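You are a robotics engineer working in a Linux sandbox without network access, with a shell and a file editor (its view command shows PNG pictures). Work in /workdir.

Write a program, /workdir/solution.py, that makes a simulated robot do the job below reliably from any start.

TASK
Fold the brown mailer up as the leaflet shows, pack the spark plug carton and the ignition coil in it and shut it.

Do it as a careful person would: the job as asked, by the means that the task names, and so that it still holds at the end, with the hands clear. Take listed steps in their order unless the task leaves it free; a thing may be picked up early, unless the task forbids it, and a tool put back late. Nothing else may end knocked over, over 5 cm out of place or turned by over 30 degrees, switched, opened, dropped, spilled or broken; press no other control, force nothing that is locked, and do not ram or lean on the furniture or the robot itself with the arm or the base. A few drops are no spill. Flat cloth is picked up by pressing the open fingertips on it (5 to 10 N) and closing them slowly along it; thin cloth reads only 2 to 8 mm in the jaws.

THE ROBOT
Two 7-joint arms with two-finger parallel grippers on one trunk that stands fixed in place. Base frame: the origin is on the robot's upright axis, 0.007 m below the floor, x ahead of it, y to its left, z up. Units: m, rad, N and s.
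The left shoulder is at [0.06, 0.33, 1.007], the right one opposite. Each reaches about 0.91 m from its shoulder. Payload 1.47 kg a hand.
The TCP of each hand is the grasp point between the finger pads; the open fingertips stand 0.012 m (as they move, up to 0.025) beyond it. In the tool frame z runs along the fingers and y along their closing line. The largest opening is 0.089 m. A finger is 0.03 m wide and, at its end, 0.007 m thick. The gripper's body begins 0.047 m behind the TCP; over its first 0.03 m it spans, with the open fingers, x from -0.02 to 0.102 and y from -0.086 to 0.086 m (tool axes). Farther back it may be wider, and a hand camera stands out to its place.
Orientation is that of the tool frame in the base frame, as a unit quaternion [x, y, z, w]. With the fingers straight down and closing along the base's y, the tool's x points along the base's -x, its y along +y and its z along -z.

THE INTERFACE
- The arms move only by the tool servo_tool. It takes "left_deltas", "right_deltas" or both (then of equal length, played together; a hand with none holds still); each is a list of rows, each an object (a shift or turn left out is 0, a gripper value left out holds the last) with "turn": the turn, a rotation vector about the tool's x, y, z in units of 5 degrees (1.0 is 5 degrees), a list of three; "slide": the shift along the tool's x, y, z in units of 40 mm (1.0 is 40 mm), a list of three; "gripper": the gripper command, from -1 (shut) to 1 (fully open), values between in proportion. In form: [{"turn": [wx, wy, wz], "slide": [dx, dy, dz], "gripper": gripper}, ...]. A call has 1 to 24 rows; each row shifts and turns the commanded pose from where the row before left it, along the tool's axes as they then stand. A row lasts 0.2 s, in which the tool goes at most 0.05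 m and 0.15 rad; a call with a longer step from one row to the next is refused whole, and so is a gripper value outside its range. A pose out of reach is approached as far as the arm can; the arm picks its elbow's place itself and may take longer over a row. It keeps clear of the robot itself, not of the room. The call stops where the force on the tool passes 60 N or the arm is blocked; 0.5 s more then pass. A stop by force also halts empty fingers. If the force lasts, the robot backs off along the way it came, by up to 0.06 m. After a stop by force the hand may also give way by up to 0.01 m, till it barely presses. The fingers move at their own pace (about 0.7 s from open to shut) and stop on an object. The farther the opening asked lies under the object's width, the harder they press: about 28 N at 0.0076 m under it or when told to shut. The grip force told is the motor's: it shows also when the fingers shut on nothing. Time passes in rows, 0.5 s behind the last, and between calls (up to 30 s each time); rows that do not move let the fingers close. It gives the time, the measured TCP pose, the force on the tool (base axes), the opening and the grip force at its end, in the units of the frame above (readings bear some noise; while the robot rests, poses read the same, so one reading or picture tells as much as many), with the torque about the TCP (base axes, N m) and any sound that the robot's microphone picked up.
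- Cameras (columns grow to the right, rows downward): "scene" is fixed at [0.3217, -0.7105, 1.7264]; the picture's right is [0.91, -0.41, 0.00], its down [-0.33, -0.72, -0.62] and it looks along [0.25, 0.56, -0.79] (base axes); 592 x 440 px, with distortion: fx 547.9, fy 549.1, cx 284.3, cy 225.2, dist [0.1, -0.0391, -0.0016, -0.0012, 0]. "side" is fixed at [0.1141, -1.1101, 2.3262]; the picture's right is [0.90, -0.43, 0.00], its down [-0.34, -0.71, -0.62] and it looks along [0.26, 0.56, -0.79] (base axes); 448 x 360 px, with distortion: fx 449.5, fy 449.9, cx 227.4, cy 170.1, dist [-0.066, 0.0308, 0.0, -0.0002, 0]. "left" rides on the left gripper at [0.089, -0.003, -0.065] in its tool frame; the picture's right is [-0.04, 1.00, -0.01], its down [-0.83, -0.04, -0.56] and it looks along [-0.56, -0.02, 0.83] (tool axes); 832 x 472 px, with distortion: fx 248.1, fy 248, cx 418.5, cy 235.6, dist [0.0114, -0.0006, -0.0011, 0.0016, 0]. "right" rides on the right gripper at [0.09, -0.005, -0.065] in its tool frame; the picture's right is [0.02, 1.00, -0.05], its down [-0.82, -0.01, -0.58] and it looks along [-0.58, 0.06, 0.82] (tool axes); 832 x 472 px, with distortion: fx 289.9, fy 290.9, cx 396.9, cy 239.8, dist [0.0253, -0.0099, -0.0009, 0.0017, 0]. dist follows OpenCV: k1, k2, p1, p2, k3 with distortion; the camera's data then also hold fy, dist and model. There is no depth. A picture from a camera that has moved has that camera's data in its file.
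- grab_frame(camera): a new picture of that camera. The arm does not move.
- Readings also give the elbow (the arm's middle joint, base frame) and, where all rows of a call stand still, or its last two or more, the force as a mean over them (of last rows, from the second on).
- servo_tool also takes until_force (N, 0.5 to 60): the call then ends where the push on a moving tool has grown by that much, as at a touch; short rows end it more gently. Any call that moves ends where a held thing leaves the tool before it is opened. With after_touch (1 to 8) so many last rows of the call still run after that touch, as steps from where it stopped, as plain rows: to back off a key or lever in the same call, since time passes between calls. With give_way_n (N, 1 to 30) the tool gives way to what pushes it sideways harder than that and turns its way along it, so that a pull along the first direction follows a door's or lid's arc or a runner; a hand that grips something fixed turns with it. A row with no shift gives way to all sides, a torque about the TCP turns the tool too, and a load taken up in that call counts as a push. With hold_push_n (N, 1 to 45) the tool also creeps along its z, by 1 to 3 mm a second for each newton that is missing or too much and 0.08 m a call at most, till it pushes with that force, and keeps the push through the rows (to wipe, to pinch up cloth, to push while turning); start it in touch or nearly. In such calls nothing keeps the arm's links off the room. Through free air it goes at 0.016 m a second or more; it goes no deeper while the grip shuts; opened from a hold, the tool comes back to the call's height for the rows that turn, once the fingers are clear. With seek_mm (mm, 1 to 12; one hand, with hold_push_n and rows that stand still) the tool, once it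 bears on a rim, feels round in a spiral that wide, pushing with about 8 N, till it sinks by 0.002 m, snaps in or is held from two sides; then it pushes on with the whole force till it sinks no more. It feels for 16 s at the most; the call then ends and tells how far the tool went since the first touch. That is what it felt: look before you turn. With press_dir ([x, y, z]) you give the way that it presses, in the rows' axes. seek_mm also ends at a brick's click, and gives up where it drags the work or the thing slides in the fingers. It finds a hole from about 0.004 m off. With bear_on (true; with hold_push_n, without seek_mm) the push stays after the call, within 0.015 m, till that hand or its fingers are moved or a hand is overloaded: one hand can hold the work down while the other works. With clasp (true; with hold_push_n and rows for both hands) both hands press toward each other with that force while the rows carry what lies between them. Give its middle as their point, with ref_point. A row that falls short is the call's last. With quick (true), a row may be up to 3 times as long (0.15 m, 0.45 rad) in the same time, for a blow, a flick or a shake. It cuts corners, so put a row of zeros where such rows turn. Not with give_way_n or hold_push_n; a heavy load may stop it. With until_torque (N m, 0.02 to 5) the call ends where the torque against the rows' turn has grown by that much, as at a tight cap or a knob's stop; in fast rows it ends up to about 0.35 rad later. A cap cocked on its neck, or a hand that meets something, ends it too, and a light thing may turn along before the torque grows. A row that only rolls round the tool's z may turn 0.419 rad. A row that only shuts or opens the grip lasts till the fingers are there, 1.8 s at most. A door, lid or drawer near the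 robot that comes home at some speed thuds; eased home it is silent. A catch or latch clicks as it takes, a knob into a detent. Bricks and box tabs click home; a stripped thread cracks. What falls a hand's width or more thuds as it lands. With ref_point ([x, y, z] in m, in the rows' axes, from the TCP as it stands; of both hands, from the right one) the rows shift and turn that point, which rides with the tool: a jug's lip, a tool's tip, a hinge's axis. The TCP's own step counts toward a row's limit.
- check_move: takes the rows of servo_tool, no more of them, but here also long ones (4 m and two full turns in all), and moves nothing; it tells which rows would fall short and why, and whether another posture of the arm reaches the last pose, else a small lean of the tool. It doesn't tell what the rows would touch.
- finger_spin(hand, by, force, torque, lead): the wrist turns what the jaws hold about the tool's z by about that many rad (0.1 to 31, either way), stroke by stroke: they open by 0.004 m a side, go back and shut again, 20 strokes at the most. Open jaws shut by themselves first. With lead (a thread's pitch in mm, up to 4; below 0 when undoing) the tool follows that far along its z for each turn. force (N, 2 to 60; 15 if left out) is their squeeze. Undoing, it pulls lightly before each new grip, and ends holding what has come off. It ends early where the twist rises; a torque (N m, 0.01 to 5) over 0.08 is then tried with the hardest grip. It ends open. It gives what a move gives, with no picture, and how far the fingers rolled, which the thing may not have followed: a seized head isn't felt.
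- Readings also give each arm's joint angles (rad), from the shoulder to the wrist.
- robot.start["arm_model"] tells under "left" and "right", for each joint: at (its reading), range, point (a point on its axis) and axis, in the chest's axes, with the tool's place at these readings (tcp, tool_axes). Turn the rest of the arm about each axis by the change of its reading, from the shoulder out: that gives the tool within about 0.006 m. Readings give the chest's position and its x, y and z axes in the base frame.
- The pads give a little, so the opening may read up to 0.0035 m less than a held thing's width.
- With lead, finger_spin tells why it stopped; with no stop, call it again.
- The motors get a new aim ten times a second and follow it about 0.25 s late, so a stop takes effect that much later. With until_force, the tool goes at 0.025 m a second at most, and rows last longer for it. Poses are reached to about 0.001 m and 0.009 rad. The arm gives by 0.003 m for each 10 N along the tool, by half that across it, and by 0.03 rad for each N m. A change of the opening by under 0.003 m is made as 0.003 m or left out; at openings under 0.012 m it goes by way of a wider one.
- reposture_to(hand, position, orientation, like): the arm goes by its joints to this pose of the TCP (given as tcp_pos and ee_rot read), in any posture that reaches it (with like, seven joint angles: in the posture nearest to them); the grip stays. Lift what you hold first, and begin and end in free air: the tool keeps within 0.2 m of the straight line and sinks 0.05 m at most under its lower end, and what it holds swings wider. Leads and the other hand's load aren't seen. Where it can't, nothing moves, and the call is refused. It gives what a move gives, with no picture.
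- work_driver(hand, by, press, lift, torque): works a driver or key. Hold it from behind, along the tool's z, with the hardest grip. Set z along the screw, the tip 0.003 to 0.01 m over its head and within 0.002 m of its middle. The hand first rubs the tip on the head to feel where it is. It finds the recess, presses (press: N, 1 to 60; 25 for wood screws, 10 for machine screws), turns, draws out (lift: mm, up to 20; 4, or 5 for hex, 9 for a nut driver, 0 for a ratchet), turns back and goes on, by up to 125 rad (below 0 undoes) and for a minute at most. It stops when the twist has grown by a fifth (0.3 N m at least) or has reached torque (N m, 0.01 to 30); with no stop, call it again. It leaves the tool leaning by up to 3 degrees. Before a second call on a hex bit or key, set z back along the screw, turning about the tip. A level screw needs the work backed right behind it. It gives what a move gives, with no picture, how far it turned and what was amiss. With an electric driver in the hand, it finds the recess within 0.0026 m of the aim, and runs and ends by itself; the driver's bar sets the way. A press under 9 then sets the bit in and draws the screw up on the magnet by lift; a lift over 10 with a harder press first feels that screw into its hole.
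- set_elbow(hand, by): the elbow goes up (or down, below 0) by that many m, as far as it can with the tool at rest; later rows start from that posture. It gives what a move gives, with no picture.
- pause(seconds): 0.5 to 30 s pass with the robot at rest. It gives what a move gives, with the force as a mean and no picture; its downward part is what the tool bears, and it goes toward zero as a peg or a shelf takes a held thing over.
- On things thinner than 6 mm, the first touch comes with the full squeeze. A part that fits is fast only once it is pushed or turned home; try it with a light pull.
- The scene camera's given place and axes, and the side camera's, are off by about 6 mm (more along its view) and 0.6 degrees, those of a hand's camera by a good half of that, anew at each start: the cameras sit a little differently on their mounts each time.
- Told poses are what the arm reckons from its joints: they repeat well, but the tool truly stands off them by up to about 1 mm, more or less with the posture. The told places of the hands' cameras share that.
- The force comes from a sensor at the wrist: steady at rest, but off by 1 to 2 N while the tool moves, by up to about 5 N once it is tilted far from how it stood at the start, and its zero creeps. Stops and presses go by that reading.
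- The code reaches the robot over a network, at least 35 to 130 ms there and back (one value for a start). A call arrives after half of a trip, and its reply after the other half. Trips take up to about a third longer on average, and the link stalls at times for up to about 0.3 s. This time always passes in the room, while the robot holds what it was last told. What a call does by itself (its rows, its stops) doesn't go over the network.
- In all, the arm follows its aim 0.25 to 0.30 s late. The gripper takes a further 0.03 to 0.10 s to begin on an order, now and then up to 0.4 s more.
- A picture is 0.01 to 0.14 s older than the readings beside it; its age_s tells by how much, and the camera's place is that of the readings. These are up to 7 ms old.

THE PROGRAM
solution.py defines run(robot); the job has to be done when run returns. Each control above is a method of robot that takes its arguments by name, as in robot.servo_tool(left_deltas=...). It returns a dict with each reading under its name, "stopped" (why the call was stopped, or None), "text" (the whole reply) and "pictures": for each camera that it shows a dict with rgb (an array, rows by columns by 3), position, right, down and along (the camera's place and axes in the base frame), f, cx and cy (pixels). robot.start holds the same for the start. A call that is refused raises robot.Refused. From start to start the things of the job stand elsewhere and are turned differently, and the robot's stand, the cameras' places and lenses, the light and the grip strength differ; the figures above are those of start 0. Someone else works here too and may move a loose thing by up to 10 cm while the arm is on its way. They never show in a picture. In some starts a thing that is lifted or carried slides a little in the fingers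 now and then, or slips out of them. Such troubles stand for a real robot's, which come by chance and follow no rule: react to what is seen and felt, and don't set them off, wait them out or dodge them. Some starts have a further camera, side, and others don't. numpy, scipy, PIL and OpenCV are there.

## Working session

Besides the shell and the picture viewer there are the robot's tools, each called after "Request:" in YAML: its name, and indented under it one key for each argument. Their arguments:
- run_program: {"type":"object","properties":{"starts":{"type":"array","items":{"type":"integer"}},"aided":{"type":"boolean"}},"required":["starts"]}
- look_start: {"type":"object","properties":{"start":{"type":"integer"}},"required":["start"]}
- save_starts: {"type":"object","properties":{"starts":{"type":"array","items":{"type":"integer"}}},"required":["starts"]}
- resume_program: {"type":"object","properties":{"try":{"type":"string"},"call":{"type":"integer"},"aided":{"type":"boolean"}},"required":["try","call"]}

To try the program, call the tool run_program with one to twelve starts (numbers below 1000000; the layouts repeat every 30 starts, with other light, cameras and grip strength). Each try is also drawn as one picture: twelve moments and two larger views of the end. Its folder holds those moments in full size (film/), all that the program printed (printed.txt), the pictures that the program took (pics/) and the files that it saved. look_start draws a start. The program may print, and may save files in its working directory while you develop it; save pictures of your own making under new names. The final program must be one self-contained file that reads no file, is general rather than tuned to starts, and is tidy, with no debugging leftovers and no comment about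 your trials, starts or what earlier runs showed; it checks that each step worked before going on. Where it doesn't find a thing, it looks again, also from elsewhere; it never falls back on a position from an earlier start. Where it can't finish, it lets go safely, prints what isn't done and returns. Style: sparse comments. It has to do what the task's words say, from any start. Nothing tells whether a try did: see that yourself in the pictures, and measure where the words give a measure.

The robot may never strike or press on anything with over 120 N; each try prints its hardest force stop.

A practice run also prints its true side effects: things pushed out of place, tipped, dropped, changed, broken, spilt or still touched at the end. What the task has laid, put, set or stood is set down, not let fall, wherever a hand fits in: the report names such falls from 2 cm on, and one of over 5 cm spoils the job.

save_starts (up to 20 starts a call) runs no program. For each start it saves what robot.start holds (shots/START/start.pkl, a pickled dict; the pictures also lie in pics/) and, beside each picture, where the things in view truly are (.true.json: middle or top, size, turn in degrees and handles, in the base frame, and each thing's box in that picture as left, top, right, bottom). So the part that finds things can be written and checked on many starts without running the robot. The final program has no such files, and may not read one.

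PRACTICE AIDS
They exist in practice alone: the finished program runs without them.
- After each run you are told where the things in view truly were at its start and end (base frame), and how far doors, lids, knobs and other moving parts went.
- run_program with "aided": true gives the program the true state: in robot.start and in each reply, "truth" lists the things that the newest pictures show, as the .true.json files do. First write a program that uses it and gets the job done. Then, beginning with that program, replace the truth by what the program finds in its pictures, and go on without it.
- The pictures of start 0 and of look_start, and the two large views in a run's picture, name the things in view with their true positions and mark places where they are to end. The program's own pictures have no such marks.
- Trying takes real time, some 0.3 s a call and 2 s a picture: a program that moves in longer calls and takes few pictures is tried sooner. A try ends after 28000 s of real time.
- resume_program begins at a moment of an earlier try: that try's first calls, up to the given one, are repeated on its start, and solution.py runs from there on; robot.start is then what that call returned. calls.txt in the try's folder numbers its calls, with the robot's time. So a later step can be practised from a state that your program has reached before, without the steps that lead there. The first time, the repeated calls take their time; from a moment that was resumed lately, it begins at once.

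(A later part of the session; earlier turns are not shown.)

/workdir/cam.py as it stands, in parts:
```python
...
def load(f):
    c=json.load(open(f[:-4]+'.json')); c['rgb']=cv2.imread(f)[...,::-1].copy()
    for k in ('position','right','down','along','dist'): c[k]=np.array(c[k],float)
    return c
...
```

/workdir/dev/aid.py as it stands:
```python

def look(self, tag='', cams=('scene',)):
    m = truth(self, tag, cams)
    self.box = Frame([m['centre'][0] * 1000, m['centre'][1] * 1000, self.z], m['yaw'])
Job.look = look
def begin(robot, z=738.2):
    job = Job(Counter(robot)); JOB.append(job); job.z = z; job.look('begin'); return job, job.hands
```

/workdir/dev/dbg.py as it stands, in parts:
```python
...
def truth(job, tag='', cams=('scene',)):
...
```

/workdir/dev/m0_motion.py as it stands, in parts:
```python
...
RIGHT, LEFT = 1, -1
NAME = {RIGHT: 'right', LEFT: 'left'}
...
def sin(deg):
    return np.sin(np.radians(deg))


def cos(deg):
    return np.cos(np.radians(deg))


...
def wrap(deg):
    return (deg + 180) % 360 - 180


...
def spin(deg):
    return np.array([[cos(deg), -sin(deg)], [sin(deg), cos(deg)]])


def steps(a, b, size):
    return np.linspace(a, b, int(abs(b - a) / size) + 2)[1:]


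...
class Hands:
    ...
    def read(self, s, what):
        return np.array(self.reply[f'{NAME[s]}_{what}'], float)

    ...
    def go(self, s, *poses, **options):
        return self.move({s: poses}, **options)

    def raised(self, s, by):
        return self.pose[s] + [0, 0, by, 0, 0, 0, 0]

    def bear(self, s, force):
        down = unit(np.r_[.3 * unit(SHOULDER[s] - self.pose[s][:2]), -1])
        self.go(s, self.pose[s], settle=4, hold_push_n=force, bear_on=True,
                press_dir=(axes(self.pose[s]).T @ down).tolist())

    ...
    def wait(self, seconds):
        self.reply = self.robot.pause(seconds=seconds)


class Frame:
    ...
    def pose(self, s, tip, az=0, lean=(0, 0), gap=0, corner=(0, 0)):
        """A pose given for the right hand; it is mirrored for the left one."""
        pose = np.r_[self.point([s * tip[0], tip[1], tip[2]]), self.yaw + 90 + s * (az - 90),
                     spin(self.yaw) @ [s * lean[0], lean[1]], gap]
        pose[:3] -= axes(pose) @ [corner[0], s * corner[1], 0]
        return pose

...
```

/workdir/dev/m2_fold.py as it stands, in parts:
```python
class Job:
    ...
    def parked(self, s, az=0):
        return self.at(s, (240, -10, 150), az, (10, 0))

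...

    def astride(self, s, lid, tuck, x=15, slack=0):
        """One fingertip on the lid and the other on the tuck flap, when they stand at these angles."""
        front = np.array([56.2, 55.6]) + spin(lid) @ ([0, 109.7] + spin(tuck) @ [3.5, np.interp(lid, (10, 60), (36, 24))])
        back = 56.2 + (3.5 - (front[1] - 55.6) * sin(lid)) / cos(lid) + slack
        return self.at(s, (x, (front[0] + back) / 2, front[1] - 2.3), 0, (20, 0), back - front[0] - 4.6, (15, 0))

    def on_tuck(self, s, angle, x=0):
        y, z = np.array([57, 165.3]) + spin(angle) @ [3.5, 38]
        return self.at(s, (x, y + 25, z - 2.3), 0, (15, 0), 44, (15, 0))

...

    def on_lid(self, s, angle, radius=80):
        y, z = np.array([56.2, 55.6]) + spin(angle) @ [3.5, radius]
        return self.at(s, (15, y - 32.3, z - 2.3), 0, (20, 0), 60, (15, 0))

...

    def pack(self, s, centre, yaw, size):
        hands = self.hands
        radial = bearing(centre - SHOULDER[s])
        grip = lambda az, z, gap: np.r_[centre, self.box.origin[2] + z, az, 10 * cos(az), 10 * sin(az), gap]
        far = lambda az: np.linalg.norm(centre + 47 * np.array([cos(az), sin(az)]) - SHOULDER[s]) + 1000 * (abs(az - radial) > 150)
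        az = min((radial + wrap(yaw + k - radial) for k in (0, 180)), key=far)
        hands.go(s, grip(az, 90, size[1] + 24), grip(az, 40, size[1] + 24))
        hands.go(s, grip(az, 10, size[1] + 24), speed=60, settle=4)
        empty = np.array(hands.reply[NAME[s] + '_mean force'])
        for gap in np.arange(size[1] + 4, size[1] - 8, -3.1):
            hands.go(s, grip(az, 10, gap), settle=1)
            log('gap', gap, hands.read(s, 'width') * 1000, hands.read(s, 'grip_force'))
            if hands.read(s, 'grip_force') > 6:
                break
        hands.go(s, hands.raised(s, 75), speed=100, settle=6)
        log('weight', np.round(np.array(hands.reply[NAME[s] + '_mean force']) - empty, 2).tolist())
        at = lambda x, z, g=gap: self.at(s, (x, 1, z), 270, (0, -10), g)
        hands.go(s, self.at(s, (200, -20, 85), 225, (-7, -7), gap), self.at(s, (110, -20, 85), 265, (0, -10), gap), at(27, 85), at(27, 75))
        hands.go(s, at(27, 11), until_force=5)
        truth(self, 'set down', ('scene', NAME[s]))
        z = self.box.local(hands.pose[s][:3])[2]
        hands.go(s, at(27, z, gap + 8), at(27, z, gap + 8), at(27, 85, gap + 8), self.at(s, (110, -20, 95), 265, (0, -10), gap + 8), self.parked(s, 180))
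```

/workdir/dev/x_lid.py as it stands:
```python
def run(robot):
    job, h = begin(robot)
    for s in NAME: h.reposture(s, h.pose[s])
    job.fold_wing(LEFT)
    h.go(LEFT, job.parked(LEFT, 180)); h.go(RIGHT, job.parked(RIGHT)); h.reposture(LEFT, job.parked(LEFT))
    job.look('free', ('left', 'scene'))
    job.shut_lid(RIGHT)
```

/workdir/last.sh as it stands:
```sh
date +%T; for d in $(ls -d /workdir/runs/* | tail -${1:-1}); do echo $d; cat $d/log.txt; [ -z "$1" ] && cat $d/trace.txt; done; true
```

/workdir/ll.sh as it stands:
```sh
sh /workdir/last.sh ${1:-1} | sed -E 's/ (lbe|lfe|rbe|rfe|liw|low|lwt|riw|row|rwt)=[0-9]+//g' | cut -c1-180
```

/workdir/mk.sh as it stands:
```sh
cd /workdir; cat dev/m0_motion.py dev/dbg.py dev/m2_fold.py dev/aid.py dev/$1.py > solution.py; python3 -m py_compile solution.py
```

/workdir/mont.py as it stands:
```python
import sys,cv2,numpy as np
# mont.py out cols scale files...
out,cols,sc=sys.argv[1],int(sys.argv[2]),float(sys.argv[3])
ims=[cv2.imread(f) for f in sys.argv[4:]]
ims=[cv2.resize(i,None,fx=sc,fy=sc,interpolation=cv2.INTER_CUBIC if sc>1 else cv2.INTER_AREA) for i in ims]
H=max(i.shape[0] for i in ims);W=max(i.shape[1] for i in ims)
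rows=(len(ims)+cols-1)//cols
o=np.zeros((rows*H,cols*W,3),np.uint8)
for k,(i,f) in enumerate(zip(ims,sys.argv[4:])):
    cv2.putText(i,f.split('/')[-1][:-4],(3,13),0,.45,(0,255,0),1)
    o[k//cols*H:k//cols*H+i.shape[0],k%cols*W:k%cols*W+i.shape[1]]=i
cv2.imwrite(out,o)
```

```bash
cd /workdir && ls runs runs/035_start7 runs/035_start7/pics runs/035_start7/film | head -120; sh ll.sh; cat runs/035_start7/trace.txt | tail -30; ls dev; cat dev/x_walls.py dev/x_back.py dev/x_ears.py dev/x_side.py dev/x_click.py
```

```text
runs:
003_start0
004_start24
005_start12
006_start12
007_start12
008_start12
009_start12
010_start12
011_start12
012_start12
013_start12
014_start12
015_start12
016_start102
016_start132
016_start42
016_start72
017_start12
018_start7
019_start7
020_start7
021_start7
022_start7
023_start7
024_start7
025_start7
026_start7
027_start7
028_start7
029_start7
030_start7
031_start7
032_start7
033_start7
034_start7
035_start7

runs/035_start7:
calls.txt
film
film.png
log.txt
pics
printed.txt
solution.py
trace.txt

runs/035_start7/film:
00_295s.png
01_332s.png
02_372s.png
03_418s.png
04_426s.png
05_440s.png
06_453s.png
07_461s.png
08_465s.png
09_496s.png
10_527s.png
11_528s.png

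runs/035_start7/pics:
297_scene.json
297_scene.png
298_scene.json
298_scene.png
303_scene.json
303_scene.png
306_scene.json
306_scene.png
307_left.json
307_left.png
310_scene.json
310_scene.png
311_left.json
311_left.png
313_scene.json
313_scene.png
314_left.json
314_left.png
320_left.json
320_left.png
321_scene.json
321_scene.png
324_scene.json
324_scene.png
325_right.json
325_right.png
327_scene.json
327_scene.png
328_right.json
328_right.png
330_scene.json
330_scene.png
331_right.json
331_right.png
333_scene.json
333_scene.png
334_right.json
334_right.png
336_scene.json
336_scene.png
337_right.json
337_right.png
339_scene.json
339_scene.png
340_right.json
340_right.png
343_left.json
343_left.png
345_left.json
345_left.png
347_left.json
347_left.png
350_scene.json
350_scene.png
351_left.json
351_left.png
354_scene.json
08:24:21
/workdir/runs/035_start7
begin call 1 t 418.4 [0.554, -0.017, 0.739] -88.0 0 bw=89 fw=90 rlw=92 tf=41
pinch 2.4
pinched call 6 t 426.4 [0.554, -0.017, 0.739] -88.0 0 bw=89 fw=90 rlw=92 tf=41
wing 40 call 10 t 430.1 [0.553, -0.017, 0.74] -88.0 0 bw=91 fw=90 l=8 llw=18 rlw=92 tf=41
wing over call 14 t 439.7 [0.556, -0.02, 0.74] -89.0 0 bw=88 fw=90 l=-4 llw=156 tf=41
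wing rest call 17 t 442.1 [0.553, -0.017, 0.739] -88.0 0 bw=89 fw=90 llw=92 rlw=92
free call 24 t 453.1 [0.553, -0.017, 0.739] -88.0 0 bw=89 fw=90 llw=92 rlw=92 tf=41
astride call 28 t 458.9 [0.553, -0.017, 0.739] -88.0 0 bw=91 fw=90 l=19 llw=92 rlw=92 tf=106
lid 35 call 31 t 460.9 [0.563, -0.016, 0.739] -87.0 0 bw=91 fw=90 l=41 llw=92 rlw=92 tf=96
lid 56 call 34 t 462.9 [0.569, -0.014, 0.739] -86.0 0 bw=91 fw=90 l=61 llw=92 rlw=92 tf=78
lid 69 call 37 t 465.1 [0.575, -0.014, 0.739] -86.0 0 bw=91 fw=90 l=75 llw=92 rlw=92 tf=58
lid 71 call 40 t 467.1 [0.551, -0.016, 0.739] -90.0 0 bw=91 fw=90 l=69 llw=92 rlw=92 tf=57
lid shut call 43 t 470.1 [0.542, -0.017, 0.739] -92.0 0 bw=91 fw=90 l=87 llw=92 rlw=92 tf=46
ease 90 [0.93, -1.9, 4.17] call 46 t 487.9 [0.541, -0.017, 0.739] -92.0 0 bw=91 fw=91 l=87 llw=92 rlw=92 tf=44
ease 87 [0.38, -1.27, 0.87] call 48 t 490.6 [0.541, -0.017, 0.739] -92.0 0 bw=91 fw=91 l=87 llw=92 rlw=92 tf=44
ease 80 [0.12, -0.43, 0.33] call 50 t 493.0 [0.541, -0.017, 0.739] -92.0 0 bw=91 fw=91 l=77 llw=92 rlw=92 tf=44
released [-0.12, -0.9, -0.34] call 53 t 496.5 [0.541, -0.017, 0.739] -92.0 0 bw=91 fw=91 l=54 llw=92 rlw=92 tf=47
later call 56 t 527.3 [0.541, -0.017, 0.739] -92.0 0 bw=91 fw=91 l=54 llw=92 rlw=92 tf=47
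419.9 r tip 240.7 -11.0 150.7 | err 0.7 -0.1 0.0 0 -0 -0 | F 0.9 0.1 -0.1 | w 0.0 | q 0.1 0.1 0.0 2.0 0.2 1.0 1.5 | el -0.32 
421.4 l tip -238.3 -11.6 150.2 | err 1.0 -0.2 0.1 -0 0 -0 | F 0.3 -0.0 -0.2 | w 0.0 | q 0.2 0.1 -0.0 2.1 0.2 0.9 -1.5 | el 0.32 
422.7 r tip 170.2 -70.2 130.4 | err 0.2 -0.2 0.4 0 0 0 | F 0.6 -0.2 -0.5 | w 44.0 | q 0.2 0.0 0.1 2.3 0.2 0.8 1.7 | el -0.32 
426.4 r tip 45.1 -56.4 37.8 | err 0.1 -0.2 0.8 0 0 0 | F 0.9 -0.7 2.7 | w 2.4 | q 0.3 0.4 0.2 2.1 0.1 0.6 1.9 | el -0.27 
428.5 l tip -127.0 80.1 92.0 | err -0.4 0.1 -0.4 -0 -0 0 | F 0.1 -0.0 -0.9 | w 0.0 | q -0.0 0.6 0.1 1.8 0.9 0.9 -2.1 | el 0.32 
430.1 l tip -121.4 40.4 92.2 | err -0.2 0.5 0.4 0 -0 -0 | F -1.1 1.6 -1.0 | w 0.0 | q -0.0 0.5 0.2 2.0 1.1 0.9 -2.2 | el 0.33 
433.1 l tip -53.7 42.1 90.1 | err 0.4 -0.5 0.3 0 0 -0 | F -2.0 -1.2 -0.8 | w 0.0 | q -0.1 0.6 0.3 1.9 1.3 1.0 -2.3 | el 0.33 
442.1 l tip -150.3 9.1 92.8 | err 0.3 -0.9 0.4 0 -0 0 | F 0.6 0.3 -0.8 | w 0.0 | q -0.1 0.4 0.2 2.1 1.0 0.9 -2.2 | el 0.33 
444.4 r tip 44.9 -56.9 80.0 | err -0.1 -0.7 -0.0 0 -0 -0 | F 0.8 -0.0 -0.7 | w 29.9 | q 0.3 0.3 0.2 2.1 0.1 0.7 1.9 | el -0.28 
445.8 r tip 169.8 -70.9 129.6 | err -0.2 -0.9 -0.4 0 -0 -0 | F 0.7 -0.0 -0.5 | w 29.9 | q 0.2 0.0 0.1 2.3 0.2 0.8 1.7 | el -0.32 
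447.6 l tip -239.6 -10.3 150.0 | err 0.4 -0.3 -0.0 0 0 -0 | F 0.5 0.1 -0.3 | w 0.0 | q 0.1 0.1 0.1 2.1 0.2 0.9 -1.5 | el 0.32 
448.8 r tip 239.9 -10.5 150.1 | err -0.1 -0.5 0.1 0 0 0 | F 0.8 0.1 -0.1 | w 0.0 | q 0.1 0.1 0.0 2.0 0.2 1.0 1.5 | el -0.32 
453.1 l tip -239.7 -10.4 150.4 | err 0.3 -0.4 0.4 -0 0 -0 | F 0.3 -0.2 -0.3 | w 0.0 | q 0.2 0.1 -0.1 2.1 0.2 0.9 1.6 | el 0.32 
456.5 r tip 1.2 63.5 201.1 | err 0.7 0.5 1.0 -0 -0 0 | F 0.7 0.1 -0.2 | w 44.0 | q 0.3 0.5 0.1 1.4 0.2 1.1 1.9 | el -0.26 
458.9 r tip 1.1 20.7 153.2 | err 0.2 -0.6 4.4 -0 0 -0 | F 1.8 -1.5 5.1 | w 34.0 | q 0.3 0.4 0.1 1.8 0.3 0.9 1.8 | el -0.27 
460.9 r tip 1.5 -5.0 126.2 | err 0.6 -0.2 2.4 -0 0 -0 | F 2.2 -1.1 2.4 | w 34.0 | q 0.3 0.3 0.2 1.9 0.4 0.8 1.8 | el -0.28 
462.9 r tip 0.9 -16.6 95.7 | err 0.0 -0.1 0.4 0 -0 0 | F 1.2 -1.4 2.6 | w 44.4 | q 0.3 0.4 0.2 2.0 0.4 0.7 1.7 | el -0.27 
465.1 r tip 1.2 -9.4 74.1 | err 0.3 0.6 0.6 0 -0 0 | F 1.2 -0.6 2.0 | w 69.5 | q 0.3 0.4 0.2 2.0 0.4 0.6 1.7 | el -0.27 
467.1 r tip 0.4 -40.4 83.5 | err -0.5 0.7 -1.0 -0 -0 0 | F 1.6 0.5 0.6 | w 58.5 | q 0.3 0.3 0.2 2.1 0.4 0.6 1.7 | el -0.27 
470.1 r tip 0.5 -50.0 61.9 | err -0.4 6.2 5.6 -0 -2 -0 | F 1.9 2.4 9.4 | w 60.9 | q 0.3 0.3 0.2 2.1 0.5 0.5 1.7 | el -0.27 
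487.9 r tip 0.8 -53.9 63.2 | err -0.1 2.2 1.3 -0 -1 -0 | F 1.8 0.8 4.2 | w 59.7 | q 0.3 0.3 0.2 2.1 0.5 0.5 1.7 | el -0.27 
490.6 r tip -0.1 -55.0 64.1 | err -1.0 0.8 -2.0 -0 -1 -0 | F 2.4 0.5 1.5 | w 59.7 | q 0.3 0.3 0.2 2.1 0.5 0.6 1.7 | el -0.27 
493.0 r tip 0.6 -54.8 75.0 | err -0.3 -0.5 -0.7 0 0 0 | F 0.7 0.1 0.2 | w 59.2 | q 0.3 0.3 0.2 2.1 0.4 0.6 1.7 | el -0.27 
496.5 r tip -0.0 -54.4 144.8 | err -0.9 -0.2 -0.9 0 0 0 | F 1.0 -0.0 -0.3 | w 59.2 | q 0.3 0.2 0.2 2.1 0.4 0.8 1.8 | el -0.29 
aid.py
base.py
dbg.py
e1.py
e2.py
e3.py
m0_motion.py
m2_fold.py
old_m2_onehand.py
x_back.py
x_click.py
x_ears.py
x_lid.py
x_side.py
x_walls.py
def run(robot):
    job, h = begin(robot); b = job.box
    P = lambda s, y, z: job.at(s, (175, y, z), 90, corner=(-15, 0))
    for s in NAME: h.reposture(s, job.at(s, (175, -20, 230), 90))
    h.move({s: [P(s, 62, 100), P(s, 62, 12)] for s in NAME})
    z = {}
    for s in NAME:
        h.go(s, P(s, 62, -8), speed=10, until_force=3); z[s] = b.local(h.measured(s)[:3])[2] - .5
    log(z)
    h.move({s: [P(s, 53, z[s])] for s in NAME})
    W = {s: [] for s in NAME}
    for f in (.25, .5, .75, 1):
        job.box = Frame(b.origin + f * np.array([-62, 8, 0]), -100 + 7 * f)
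        for s in NAME: W[s].append(P(s, 53, z[s]))
    h.move(W, speed=25, until_force=15)
    h.move({s: [h.raised(s, 60), job.parked(s, 0 if s < 0 else 90)] for s in NAME})
    job.look('pushed')
    job.crease_back(RIGHT)
    job.fold_front(RIGHT)
    job.raise_back(RIGHT)
    job.fold_back(RIGHT)
    job.let_go(LEFT); job.look('end', ('left', 'right', 'scene'))
def run(robot):
    job, h = begin(robot)
    job.raise_back(RIGHT)
    job.fold_back(RIGHT)
    h.go(RIGHT, job.parked(RIGHT, 90)); job.look('end', ('left', 'right', 'scene'))
def run(robot):
    job, h = begin(robot)
    job.let_go(LEFT)
    for s in (RIGHT, LEFT):
        h.move({s: [job.parked(s, 180)], -s: [job.parked(-s)]})
        job.hold_flap(-s); job.look('held')
        job.fold_ear(s, 1); job.fold_ear(s, -1)
        job.let_go(-s); h.go(s, job.parked(s, 180))
    h.move({s: [job.parked(s)] for s in NAME})
    job.look('end', ('left', 'right', 'scene'))
def run(robot):
    job, h = begin(robot)
    job.let_go(LEFT); h.go(RIGHT, job.parked(RIGHT, 180))
    s = LEFT
    h.move({s: [job.parked(s, 180)], -s: [job.parked(-s)]})
    job.hold_flap(-s); job.look('held')
    job.fold_ear(s, 1); job.fold_ear(s, -1)
    h.go(s, job.at(s, (200, 0, 150), 180, (48, -14)), job.at(s, (200, 130, 170), 180, (48, -14)), job.on_back(s, 70), job.on_back(s, 85))
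    h.go(s, job.on_back(s, 100), speed=50, settle=3); truth(job, 'nudged')
    h.go(s, job.on_back(s, 80), job.at(s, (220, 110, 170), 180, (48, -14)), job.parked(s, 180)); truth(job, 'nudge rest', ('scene', 'left'))
    job.let_go(-s); job.look('free')
    job.pinch_front(-s); job.look('pinched')
    job.raise_side(s, 204)
    job.roll_side(s)
def run(robot):
    job, h = begin(robot); s = RIGHT
    job.swap(s); job.look('free')
    job.pinch_front(-s); job.look('pinched')
    job.raise_side(s, 90); job.roll_side(s); job.lock_side(s)
    job.swap(s); job.look('free')
    job.fold_tuck(LEFT); job.fold_wing(RIGHT)
    job.swap(LEFT); job.look('free')
    h.go(RIGHT, job.over_lid(RIGHT, 150, 20, 200), job.over_lid(RIGHT, 30, 43, 190))
    job.clamp_tuck(RIGHT); job.fold_wing(LEFT)
    job.swap(LEFT); job.look('free', ('left', 'right', 'scene'))
```

```bash
cd /workdir && python3 - <<'E'
import json
t=json.load(open('shots/7/pics/000_scene.true.json'))
for x in (t if isinstance(t,list) else t['things']): print(x)
E
cat runs/032_start7/log.txt | cut -c1-220; grep -n "def pin_front" -A45 runs/032_start7/solution.py | head -90
```

```text
{'name': 'brown mailer', 'centre': [0.593, -0.028, 0.739], 'size': [0.179, 0.112, 0.002], 'yaw': -100.0, 'tilt': 0, 'foot_top_z': [0.738, 0.741], 'box': [212, 205, 275, 286]}
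{'name': 'spark plug carton', 'centre': [0.674, -0.309, 0.752], 'size': [0.09, 0.027, 0.027], 'yaw': 40.0, 'tilt': 0, 'foot_top_z': [0.738, 0.765], 'box': [305, 327, 345, 385]}
{'name': 'brown mailer inside', 'top': [0.597, -0.029, 0.741], 'size': [0.137, 0.086], 'yaw': -100.0}
{'name': 'ignition coil', 'centre': [0.748, 0.234, 0.75], 'size': [0.059, 0.041, 0.023], 'yaw': 121.0, 'tilt': 0, 'foot_top_z': [0.738, 0.761], 'box': [262, 127, 290, 148]}
{'name': 'brown mailer left front ear', 'centre': [0.531, 0.095, 0.739], 'handles': [[0.538, 0.114, 0.739]], 'moves': 'turns', 'axis': [0.99, -0.17, 0.0], 'pivot': [0.525, 0.071, 0.739], 'now': -0.0, 'shut_open': [90.0, 0.0], 'box': [188, 195, 211, 216]}
{'name': 'brown mailer right front ear', 'centre': [0.494, -0.124, 0.739], 'handles': [[0.494, -0.144, 0.739]], 'moves': 'turns', 'axis': [-0.99, 0.17, 0.0], 'pivot': [0.496, -0.1, 0.739], 'now': -0.0, 'shut_open': [90.0, 0.0], 'box': [188, 285, 216, 313]}
{'name': 'brown mailer front wall', 'centre': [0.511, -0.014, 0.739], 'moves': 'turns', 'axis': [0.17, 0.99, 0.0], 'pivot': [0.538, -0.019, 0.739], 'now': -0.0, 'shut_open': [90.0, 0.0], 'box': [187, 213, 216, 289]}
{'name': 'brown mailer right inner wall', 'centre': [0.564, -0.202, 0.739], 'handles': [[0.561, -0.221, 0.739]], 'moves': 'turns', 'axis': [-0.99, 0.17, 0.0], 'pivot': [0.568, -0.176, 0.739], 'now': 0.0, 'shut_open': [90.0, 0.0], 'box': [218, 305, 279, 342]}
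{'name': 'brown mailer right wall top', 'centre': [0.569, -0.173, 0.739], 'moves': 'turns', 'axis': [-0.99, 0.17, 0.0], 'pivot': [0.569, -0.17, 0.739], 'now': 0.0, 'shut_open': [90.0, 0.0], 'box': [218, 302, 276, 314]}
{'name': 'brown mailer right outer wall', 'centre': [0.574, -0.144, 0.739], 'moves': 'turns', 'axis': [-0.99, 0.17, 0.0], 'pivot': [0.578, -0.116, 0.739], 'now': -0.0, 'shut_open': [90.0, 0.0], 'box': [215, 277, 278, 312]}
{'name': 'brown mailer left outer wall', 'centre': [0.613, 0.087, 0.739], 'moves': 'turns', 'axis': [0.99, -0.17, 0.0], 'pivot': [0.608, 0.06, 0.739], 'now': -0.0, 'shut_open': [90.0, 0.0], 'box': [211, 186, 265, 212]}
{'name': 'brown mailer left wall top', 'centre': [0.618, 0.117, 0.739], 'moves': 'turns', 'axis': [0.99, -0.17, 0.0], 'pivot': [0.618, 0.114, 0.739], 'now': 0.0, 'shut_open': [90.0, 0.0], 'box': [212, 184, 261, 193]}
{'name': 'brown mailer left inner wall', 'centre': [0.623, 0.146, 0.739], 'handles': [[0.626, 0.165, 0.739]], 'moves': 'turns', 'axis': [0.99, -0.17, 0.0], 'pivot': [0.618, 0.12, 0.739], 'now': 0.0, 'shut_open': [90.0, 0.0], 'box': [212, 167, 261, 190]}
{'name': 'brown mailer right back ear', 'centre': [0.656, -0.152, 0.739], 'handles': [[0.648, -0.17, 0.739]], 'moves': 'turns', 'axis': [-0.99, 0.17, 0.0], 'pivot': [0.662, -0.128, 0.739], 'now': 0.0, 'shut_open': [90.0, 0.0], 'box': [275, 271, 301, 300]}
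begin call 1 t 395.3 [0.555, -0.016, 0.739] -88.0 0 lbe=90 lfe=90 liw=85 llw=90 low=90 lwt=94 rbe=90 rfe=90 riw=95 rlw=92 row=90 rwt=84
pinned call 5 t 402.6 [0.555, -0.016, 0.739] -88.0 0 bw=89 fw=91 lfe=90 lwt=94 rbe=90 rfe=90 riw=95 rlw=92 row=90 rwt=84 tf=104
lid 55 call 9 t 410.5 [0.555, -0.015, 0.74] -88.0 1 fw=91 l=51 lfe=90 liw=85 llw=90 low=90 lwt=94 rbe=90 rfe=90 riw=95 rlw=92 row=90 rwt=84 tf=104
lid 74 call 12 t 413.4 [0.555, -0.015, 0.739] -88.0 0 fw=91 l=72 lfe=90 liw=85 llw=90 low=90 lwt=94 riw=95 rlw=92 row=90 rwt=84 tf=109
  ! 414.5 ['stopped in row 3 (right hand): the held thing left the tool; the commanded pose is now the measured one']
lid 85 call 17 t 419.1 [0.552, -0.014, 0.74] -87.0 0 bw=91 fw=91 l=83 lbe=90 lfe=90 liw=85 llw=90 low=90 lwt=94 rlw=92 rwt=84 tf=103
lid 96 call 20 t 420.9 [0.552, -0.014, 0.739] -87.0 0 bw=91 fw=89 l=92 lbe=90 lfe=90 liw=85 llw=90 low=90 lwt=94 rlw=92 rwt=84 tf=103
released call 24 t 427.7 [0.547, -0.012, 0.739] -84.0 0 bw=91 fw=89 l=57 lbe=90 lfe=90 liw=85 llw=90 low=90 lwt=94 rlw=92 rwt=84 tf=103
later call 27 t 443.5 [0.547, -0.012, 0.739] -84.0 0 bw=91 fw=89 l=57 lbe=90 lfe=90 liw=85 llw=90 low=90 lwt=94 rlw=92 rwt=84 tf=103
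501:    def pin_front(self, s):
502-        at = lambda z: self.at(s, (50, -52, z), 270, (0, -6), 40, (-15, 0))
503-        self.hands.go(s, self.at(s, (170, -70, 130), 200, (8, 0), 40), self.at(s, (110, -80, 110), 265, (0, -6), 40), at(90), at(68))
504-        self.hands.go(s, at(48), speed=15, until_force=5)
505-        self.hands.bear(s, 20)
506-
507-    def shut_lid(self, s):
508-        hands = self.hands
509-        self.pin_front(-s)
510-        self.look('pinned')
511-        hands.go(s, self.at(s, (150, 85, 160), 0, (20, 0)), self.on_lid(s, -12))
512-        a = -12
513-        for b in (55, 74, 85, 96):
514-            free = hands.go(s, *[self.on_lid(s, c) for c in steps(a, b, 8)], until_force=6 if b < 80 else 15)
515-            truth(self, 'lid %d' % b, ('scene', NAME[s]))
516-            a = b
517-            if b == 74:
518-                hands.go(-s, hands.raised(-s, 20), self.at(-s, (90, -100, 90), 265, (0, -6), 40), self.at(-s, (170, -70, 130), 180, (8, 0), 40))
519-            if not free:
520-                break
521-        hands.wait(3)
522-        hands.go(s, hands.raised(s, 60), speed=40)
523-        truth(self, 'released', ('scene', NAME[s]))
524-        hands.wait(15)
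525-        truth(self, 'later', ('scene', NAME[s]))
526-
527-def look(self, tag='', cams=('scene',)):
528-    m = truth(self, tag, cams)
529-    self.box = Frame([m['centre'][0] * 1000, m['centre'][1] * 1000, self.z], m['yaw'])
530-Job.look = look
531-def begin(robot, z=738.2):
532-    job = Job(Counter(robot)); JOB.append(job); job.z = z; job.look('begin'); return job, job.hands
533-def run(robot):
534-    job, h = begin(robot)
535-    job.shut_lid(LEFT)
```

View /workdir/runs/035_start7/film.png

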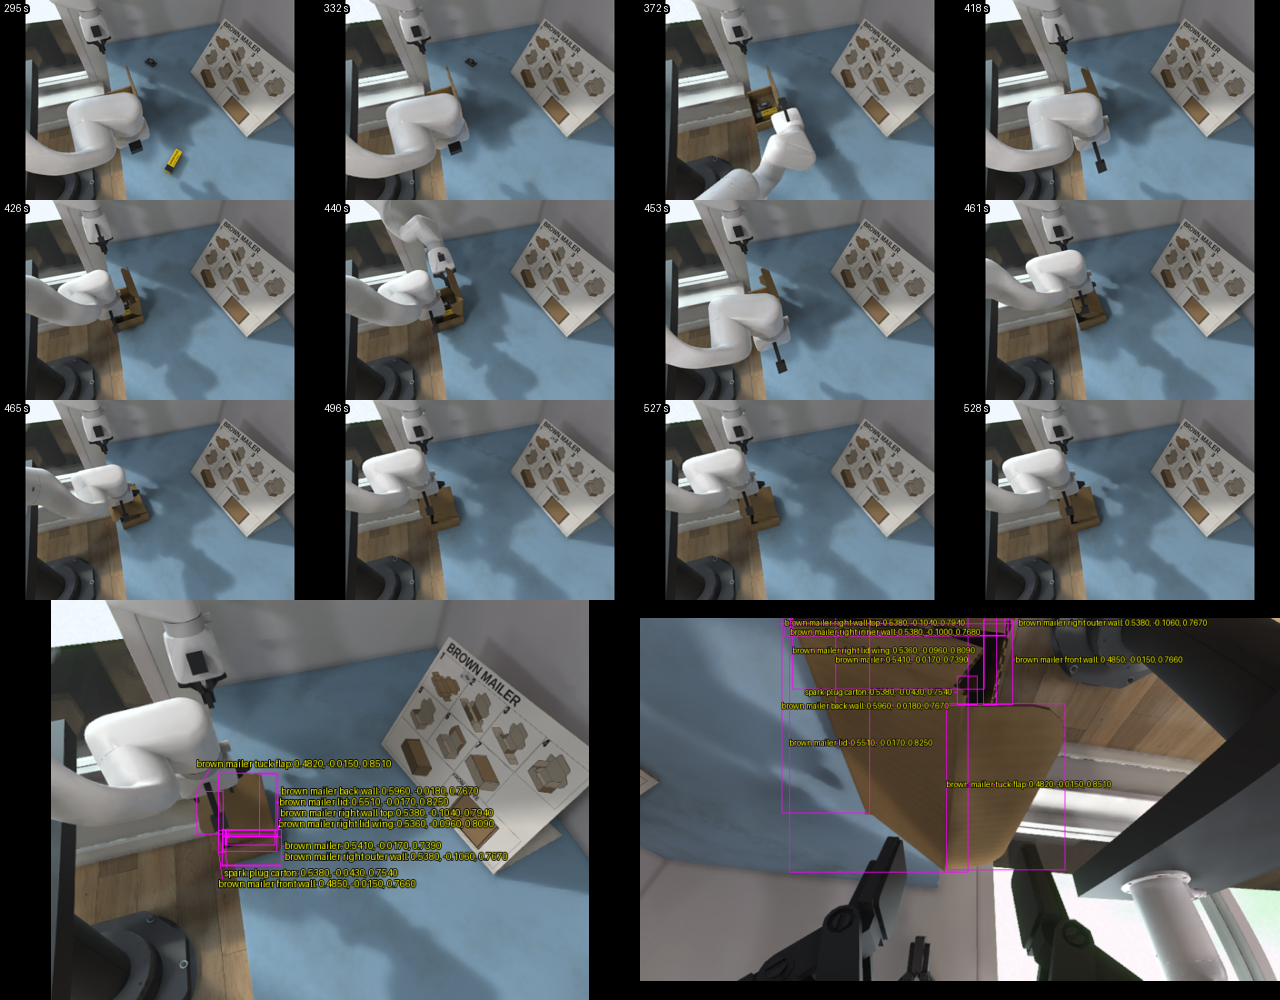

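```bash
cd /workdir && python3 - <<'E'
import json,glob
seen={}
for f in glob.glob('shots/*/pics/*.true.json'):
    t=json.load(open(f))
    for x in (t if isinstance(t,list) else t['things']):
        seen.setdefault(x['name'],x)
for k,x in seen.items(): print(k, x.get('shut_open'), x.get('size'), x.get('handles'))
E
ls pics | head -50
```

```text
brown mailer None [0.179, 0.112, 0.002] None
spark plug carton None [0.086, 0.025, 0.025] None
brown mailer inside None [0.137, 0.086] None
ignition coil None [0.064, 0.044, 0.022] None
brown mailer right inner wall [90.0, 0.0] None [[0.419, -0.138, 0.743]]
brown mailer front wall [90.0, 0.0] None None
brown mailer right wall top [90.0, 0.0] None None
brown mailer right outer wall [90.0, 0.0] None None
brown mailer right back ear [90.0, 0.0] None [[0.517, -0.164, 0.743]]
brown mailer right front ear [90.0, 0.0] None [[0.426, -0.037, 0.743]]
brown mailer left front ear [90.0, 0.0] None [[0.639, 0.115, 0.743]]
brown mailer right lid wing [90.0, 0.0] None [[0.586, -0.239, 0.743]]
brown mailer left outer wall [90.0, 0.0] None None
brown mailer back wall [90.0, 0.0] None None
brown mailer left wall top [90.0, 0.0] None None
brown mailer lid [90.0, 0.0] None None
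brown mailer left inner wall [90.0, 0.0] None [[0.408, 0.44, 0.746]]
brown mailer left back ear [90.0, 0.0] None [[0.509, 0.43, 0.746]]
brown mailer left lid wing [90.0, 0.0] None [[0.6, 0.476, 0.746]]
brown mailer tuck flap [90.0, 0.0] None [[0.725, 0.118, 0.74]]
a.png
b.png
sc0.png
sc12.png
sc18.png
sc24.png
sc6.png
```

```bash
cd /workdir
python3 - <<'E'
import re
s=open('dev/m2_fold.py').read()
a=s.index("    def on_lid(self"); b=s.index("    def pack(self")
s=s[:a]+'''    def on_lid(self, s, angle, gap=64, radius=72):
        y, z = np.array([56.2, 55.6]) + spin(angle) @ [3.5, radius]
        return self.at(s, (66, y - gap / 2 - 2.3, z - 2.3), 0, (20, 0), gap, (15, 0))

    def pin_front(self, s):
        at = lambda z: self.at(s, (55, -51, z), 270, (0, -6), 40, (-15, 0))
        self.hands.go(s, self.at(s, (170, -70, 130), 200, (8, 0), 40), self.at(s, (110, -80, 110), 265, (0, -6), 40), at(90), at(68))
        self.hands.go(s, at(48), speed=15, until_force=5)
        self.hands.bear(s, 22)

    def shut_lid(self, s):
        hands = self.hands
        self.pin_front(-s)
        self.look('pinned')
        hands.go(s, self.at(s, (170, 40, 230), 0, (20, 0), 44), self.at(s, (55, 55, 230), 0, (20, 0), 44), self.on_tuck(s, 35, 62))
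        hands.go(s, *[self.on_tuck(s, a, 62) for a in steps(35, 80, 15)], self.astride(s, 8, 92, slack=8), self.astride(s, 15, 104), speed=40)
        truth(self, 'astride', ('scene', NAME[s]))
        hands.go(s, *[self.astride(s, a, 104) for a in steps(15, 46, 8)], speed=40)
        truth(self, 'lid 46', ('scene', NAME[-s]))
        hands.go(s, self.on_lid(s, 48, 50), self.on_lid(s, 52), speed=40)
        truth(self, 'lid 52', ('scene', NAME[-s]))
        hands.go(s, *[self.on_lid(s, a) for a in steps(52, 76, 6)], until_force=12)
        truth(self, 'lid 76', ('scene', NAME[-s]))
        hands.go(-s, self.at(-s, (55, -80, 70), 270, (0, -6), 40), self.at(-s, (90, -100, 90), 265, (0, -6), 40), self.at(-s, (170, -70, 130), 180, (8, 0), 40), self.parked(-s))
        truth(self, 'alone', ('scene', NAME[-s]))
        hands.go(s, *[self.on_lid(s, a) for a in steps(76, 98, 6)], until_force=15)
        truth(self, 'lid shut', ('scene', NAME[-s]))
        hands.wait(15)
        hands.go(s, hands.raised(s, 70), speed=40, settle=5)
        truth(self, 'released', ('scene', NAME[-s]))
        hands.wait(30)
        truth(self, 'later', ('scene', NAME[-s]))

'''+s[b:]
a=s.index("    def astride(self"); b=s.index("    def on_tuck(self")
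s=s[:a]+'''    def astride(self, s, lid, tuck, slack=0):
        """One fingertip on the lid and the other on the tuck flap, when they stand at these angles."""
        front = np.array([56.2, 55.6]) + spin(lid) @ ([0, 109.7] + spin(tuck) @ [3.5, np.interp(lid, (10, 46), (36, 32))])
        back = 56.2 + (3.5 - (front[1] - 55.6) * sin(lid)) / cos(lid) + slack
        return self.at(s, (62, (front[0] + back) / 2, front[1] - 2.3), 0, (20, 0), back - front[0] - 4.6, (15, 0))

'''+s[b:]
open('dev/m2_fold.py','w').write(s)
open('dev/x_lid.py','w').write('''def run(robot):
    job, h = begin(robot)
    job.shut_lid(RIGHT)
''')
E
sh mk.sh x_lid
```

```text
(no output)
```

Request:
resume_program:
  try: "035_start7"
  call: 272
  aided: true

```text
start 7: the program ran to its end; ended at 544 s after 34 calls; force stops 0; side effects: none; picture: runs/036_start7/film.png
truly, at the start (base frame, m): brown mailer middle [0.593, -0.028, 0.739], turned -100.0 degrees; spark plug carton middle [0.674, -0.309, 0.752], turned 40.0 degrees; brown mailer inside top [0.597, -0.029, 0.741], turned -100.0 degrees; ignition coil middle [0.748, 0.234, 0.75], turned 121.0 degrees; brown mailer left front ear middle [0.531, 0.095, 0.739], turned to -0.0 degrees (shut 90.0, open 0.0); brown mailer right front ear middle [0.494, -0.124, 0.739], turned to -0.0 degrees (shut 90.0, open 0.0); brown mailer front wall middle [0.511, -0.014, 0.739], turned to -0.0 degrees (shut 90.0, open 0.0); brown mailer right inner wall middle [0.564, -0.202, 0.739], turned to 0.0 degrees (shut 90.0, open 0.0); brown mailer right wall top middle [0.569, -0.173, 0.739], turned to 0.0 degrees (shut 90.0, open 0.0); brown mailer right outer wall middle [0.574, -0.144, 0.739], turned to -0.0 degrees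 (shut 90.0, open 0.0); brown mailer left outer wall middle [0.613, 0.087, 0.739], turned to -0.0 degrees (shut 90.0, open 0.0); brown mailer left wall top middle [0.618, 0.117, 0.739], turned to 0.0 degrees (shut 90.0, open 0.0); brown mailer left inner wall middle [0.623, 0.146, 0.739], turned to 0.0 degrees (shut 90.0, open 0.0); brown mailer right back ear middle [0.656, -0.152, 0.739], turned to 0.0 degrees (shut 90.0, open 0.0)
truly, at the end (base frame, m): brown mailer middle [0.548, -0.02, 0.739], turned -91.0 degrees; spark plug carton middle [0.549, -0.047, 0.754], turned 0.0 degrees; ignition coil middle [0.548, 0.006, 0.752], turned -180.0 degrees; brown mailer tuck flap middle [0.489, -0.019, 0.852], turned to 41.7 degrees (shut 90.0, open 0.0); brown mailer right lid wing middle [0.544, -0.099, 0.809], turned to 92.3 degrees (shut 90.0, open 0.0); brown mailer lid middle [0.558, -0.02, 0.825], turned to 54.5 degrees (shut 90.0, open 0.0); brown mailer right wall top middle [0.547, -0.107, 0.794], turned to 83.8 degrees (shut 90.0, open 0.0); brown mailer right front ear middle [0.516, -0.106, 0.765], turned to 89.5 degrees (shut 90.0, open 0.0); brown mailer right inner wall middle [0.547, -0.103, 0.768], turned to 95.4 degrees (shut 90.0, open 0.0); brown mailer right outer wall middle [0.547, -0.11, 0.767], turned to 89.5 degrees (shut 90.0, open 0.0); brown mailer front wall middle [0.492, -0.019, 0.766], turned to 90.9 degrees (shut 90.0, open 0.0); brown mailer left lid wing middle [0.546, 0.059, 0.809], turned to 91.6 degrees (shut 90.0, open 0.0); brown mailer back wall middle [0.604, -0.02, 0.767], turned to 91.3 degrees (shut 90.0, open 0.0); brown mailer left wall top middle [0.549, 0.067, 0.794], turned to 94.5 degrees (shut 90.0, open 0.0);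 brown mailer left inner wall middle [0.549, 0.064, 0.767], turned to 84.7 degrees (shut 90.0, open 0.0); brown mailer left outer wall middle [0.549, 0.07, 0.767], turned to 89.5 degrees (shut 90.0, open 0.0)
truly, parts that move: brown mailer left front ear turns from 90 (shut) to 0 (open) degrees: -0 at the start, -0 to 89.5 on the way, 89.5 at the end; brown mailer right front ear turns from 90 (shut) to 0 (open) degrees: -0 at the start, -0 to 89.5 on the way, 89.5 at the end; brown mailer front wall turns from 90 (shut) to 0 (open) degrees: -0 at the start, -0 to 91.4 on the way, 90.9 at the end; brown mailer right inner wall turns from 90 (shut) to 0 (open) degrees: 0 at the start, 0 to 95.4 on the way, 95.4 at the end; brown mailer right wall top turns from 90 (shut) to 0 (open) degrees: 0 at the start, 0 to 83.8 on the way, 83.8 at the end; brown mailer right outer wall turns from 90 (shut) to 0 (open) degrees: -0 at the start, -0 to 89.5 on the way, 89.5 at the end; brown mailer left outer wall turns from 90 (shut) to 0 (open) degrees: -0 at the start, -0 to 89.5 on the way, 89.5 at the end; brown mailer left wall top turns from 90 (shut) to 0 (open) degrees: 0 at the start, 0 to 94.5 on the way, 94.5 at the end
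```

```bash
cd /workdir && sh ll.sh; cat $(ls -d runs/*|tail -1)/trace.txt
```

```text
08:32:19
/workdir/runs/036_start7
begin call 1 t 453.3 [0.553, -0.017, 0.739] -88.0 0 bw=89 fw=90 llw=92 rlw=92 tf=41
pinned call 6 t 467.0 [0.553, -0.017, 0.739] -88.0 0 bw=89 fw=91 llw=92 rlw=92 tf=41
astride call 10 t 472.5 [0.554, -0.017, 0.739] -88.0 0 bw=91 fw=91 l=22 llw=92 rlw=92 tf=93
lid 46 call 13 t 474.9 [0.554, -0.017, 0.739] -88.0 0 bw=87 fw=91 l=49 llw=92 rlw=92 tf=90
lid 52 call 16 t 476.4 [0.554, -0.017, 0.739] -88.0 0 bw=91 fw=90 l=43 llw=92 rlw=92 tf=89
lid 76 call 19 t 478.1 [0.554, -0.017, 0.739] -88.0 0 bw=91 fw=90 l=43 llw=92 rlw=92 tf=89
  ! 480.0 ['stopped in row 3 (left hand): the held thing left the tool; the commanded pose is now the measured one']
alone call 24 t 489.1 [0.552, -0.017, 0.739] -89.0 0 bw=91 fw=89 l=48 llw=92 rlw=92 tf=77
lid shut call 27 t 492.5 [0.55, -0.019, 0.739] -90.0 0 bw=91 fw=90 l=87 llw=92 rlw=92 tf=37
released call 31 t 512.5 [0.548, -0.02, 0.739] -91.0 0 bw=91 fw=91 l=54 llw=92 rlw=92 tf=42
later call 34 t 543.3 [0.548, -0.02, 0.739] -91.0 0 bw=91 fw=91 l=54 llw=92 rlw=92 tf=42
459.6 l tip -178.2 -62.2 131.6 | err -0.5 1.2 -0.6 0 -0 -0 | F 0.5 -0.1 0.0 | w 35.2 | q 0.2 0.0 0.1 2.3 0.2 0.8 -1.3 | el 0.31 
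463.4 l tip -55.9 -64.9 66.4 | err -0.9 1.0 -0.0 0 0 -0 | F 0.6 0.1 -0.3 | w 39.6 | q 0.4 0.3 0.2 2.1 -0.2 0.7 -2.3 | el 0.27 
465.4 l tip -56.3 -63.4 54.3 | err -1.3 2.5 7.9 0 0 -0 | F -0.3 -0.3 0.8 | w 39.6 | q 0.4 0.3 0.2 2.1 -0.2 0.6 -2.3 | el 0.27 STOP
467.0 l tip -56.5 -62.8 53.5 | err -0.1 0.6 -0.8 0 -1 0 | F -2.8 -2.6 22.7 | w 41.7 | q 0.4 0.3 0.2 2.1 -0.3 0.6 -2.3 | el 0.27 
469.9 r tip 48.4 63.0 201.0 | err 0.9 -0.1 1.0 -0 -0 0 | F 0.8 -0.0 -0.4 | w 44.4 | q 0.3 0.4 0.1 1.5 0.2 1.1 1.8 | el -0.28 
472.5 r tip 48.4 15.0 153.7 | err 0.5 -0.2 3.4 -0 0 -0 | F 0.9 -1.9 4.9 | w 36.0 | q 0.2 0.3 0.1 1.8 0.4 0.9 1.7 | el -0.29 
474.9 r tip 47.6 -16.6 117.5 | err -0.3 -0.3 8.8 0 0 0 | F 2.1 -6.3 13.7 | w 49.1 | q 0.3 0.3 0.1 2.0 0.4 0.8 1.6 | el -0.29 
476.4 r tip 51.0 -28.0 113.4 | err -0.9 4.7 7.9 0 -1 -0 | F -2.1 6.2 6.1 | w 66.0 | q 0.3 0.2 0.2 2.1 0.4 0.7 1.6 | el -0.29 
478.1 r tip 50.9 -27.7 112.6 | err -1.0 19.4 33.4 1 -3 -1 | F 0.3 3.2 1.7 | w 65.3 | q 0.3 0.2 0.2 2.1 0.5 0.7 1.6 | el -0.29 STOP
480.0 l tip -84.7 -100.5 77.1 | err 110.5 -52.1 -60.1 -151 -4 -9 | F 0.4 -0.1 -0.6 | w 39.6 | q 0.3 0.2 0.3 2.3 -0.2 0.7 -2.3 | el 0.28 STOP
485.6 l tip -200.8 -43.2 138.0 | err 0.0 0.4 -0.8 0 -0 0 | F 0.2 0.1 -0.4 | w 22.8 | q 0.2 0.0 0.1 2.2 0.2 0.8 -0.0 | el 0.31 
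489.1 l tip -239.9 -9.8 149.3 | err 0.1 0.2 -0.7 0 -0 0 | F 0.5 -0.1 -0.4 | w 0.0 | q 0.2 0.1 -0.0 2.1 0.2 0.9 1.6 | el 0.32 
492.5 r tip 51.2 -45.7 60.4 | err -0.7 4.2 8.5 0 -1 0 | F -0.5 4.5 12.4 | w 66.8 | q 0.3 0.3 0.2 2.2 0.5 0.6 1.6 | el -0.28 
512.5 r tip 50.6 -52.2 120.1 | err -1.3 -2.3 -1.8 0 1 0 | F 1.0 -0.0 -0.4 | w 64.4 | q 0.3 0.2 0.2 2.1 0.4 0.8 1.6 | el -0.30 
```

```bash
cd /workdir && ls runs/036_start7/pics/*.png | tr '\n' ' '; cd runs/036_start7/pics; python3 /workdir/mont.py /workdir/pics/a.png 2 0.9 $(ls *left.png | head -3) $(ls *right.png | head -1)
```

```text
runs/036_start7/pics/324_scene.png runs/036_start7/pics/325_scene.png runs/036_start7/pics/330_scene.png runs/036_start7/pics/333_scene.png runs/036_start7/pics/334_right.png runs/036_start7/pics/336_scene.png runs/036_start7/pics/337_left.png runs/036_start7/pics/339_scene.png runs/036_start7/pics/340_left.png runs/036_start7/pics/342_scene.png runs/036_start7/pics/343_left.png runs/036_start7/pics/347_scene.png runs/036_start7/pics/348_left.png runs/036_start7/pics/350_scene.png runs/036_start7/pics/351_left.png runs/036_start7/pics/354_scene.png runs/036_start7/pics/355_left.png runs/036_start7/pics/358_scene.png runs/036_start7/pics/359_left.png 
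```

View /workdir/pics/a.png

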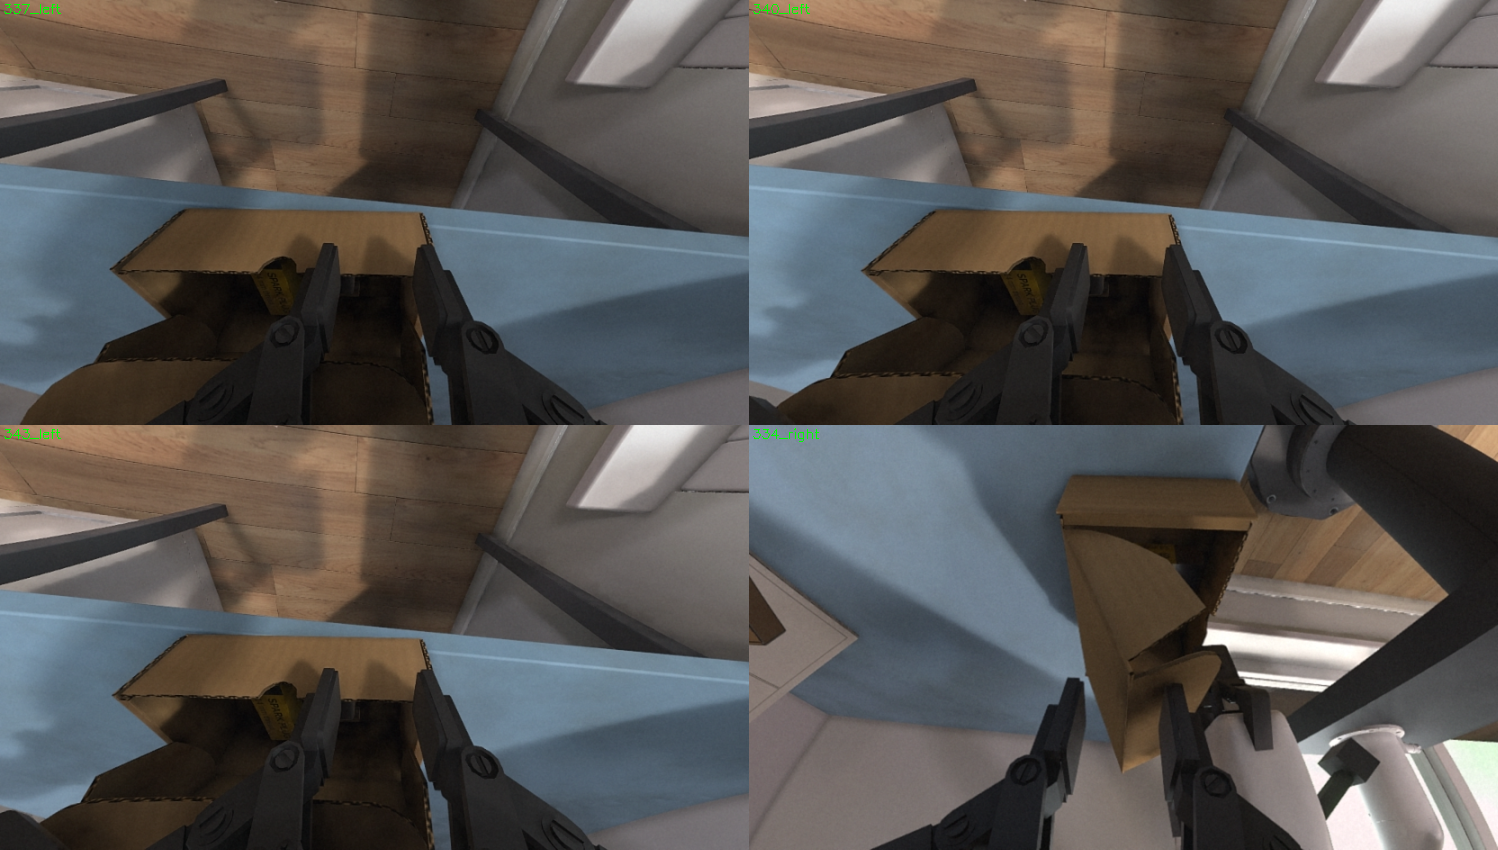

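```bash
cd /workdir && python3 - <<'E'
s=open('dev/m2_fold.py').read()
s=s.replace("self.astride(s, 8, 92, slack=8), self.astride(s, 15, 104)","self.astride(s, 8, 95, slack=8), self.astride(s, 12, 116)")
s=s.replace("""self.astride(s, a, 104) for a in steps(15, 46, 8)], speed=40)
        truth(self, 'lid 46', ('scene', NAME[-s]))
        hands.go(s, self.on_lid(s, 48, 50), self.on_lid(s, 52), speed=40)
        truth(self, 'lid 52', ('scene', NAME[-s]))
        hands.go(s, *[self.on_lid(s, a) for a in steps(52, 76, 6)], until_force=12)""","""self.astride(s, a, 118) for a in steps(12, 40, 8)], speed=40)
        truth(self, 'lid 40', ('scene', NAME[-s]))
        hands.go(s, *[self.astride(s, a, 118) for a in steps(40, 58, 8)], speed=40)
        truth(self, 'lid 58', ('scene', NAME[-s]))
        hands.go(s, self.on_lid(s, 64, 56, 55), self.on_lid(s, 68), speed=40)
        truth(self, 'lid 68', ('scene', NAME[-s]))
        hands.go(s, *[self.on_lid(s, a) for a in steps(68, 78, 6)], until_force=12)""")
s=s.replace("np.interp(lid, (10, 46), (36, 32))","np.interp(lid, (10, 58), (36, 32))")
s=s.replace("""        self.pin_front(-s)
        self.look('pinned')
        hands.go(s, self.at(s, (170, 40, 230)""","""        hands.go(s, self.at(s, (170, 40, 230)""")
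open('dev/m2_fold.py','w').write(s)
open('dev/x_lid.py','w').write('''def run(robot):
    job, h = begin(robot)
    h.pose[LEFT][3] = -180 + wrap(h.pose[LEFT][3] + 180)
    job.shut_lid(RIGHT)
''')
E
sh mk.sh x_lid
```

```text
(no output)
```

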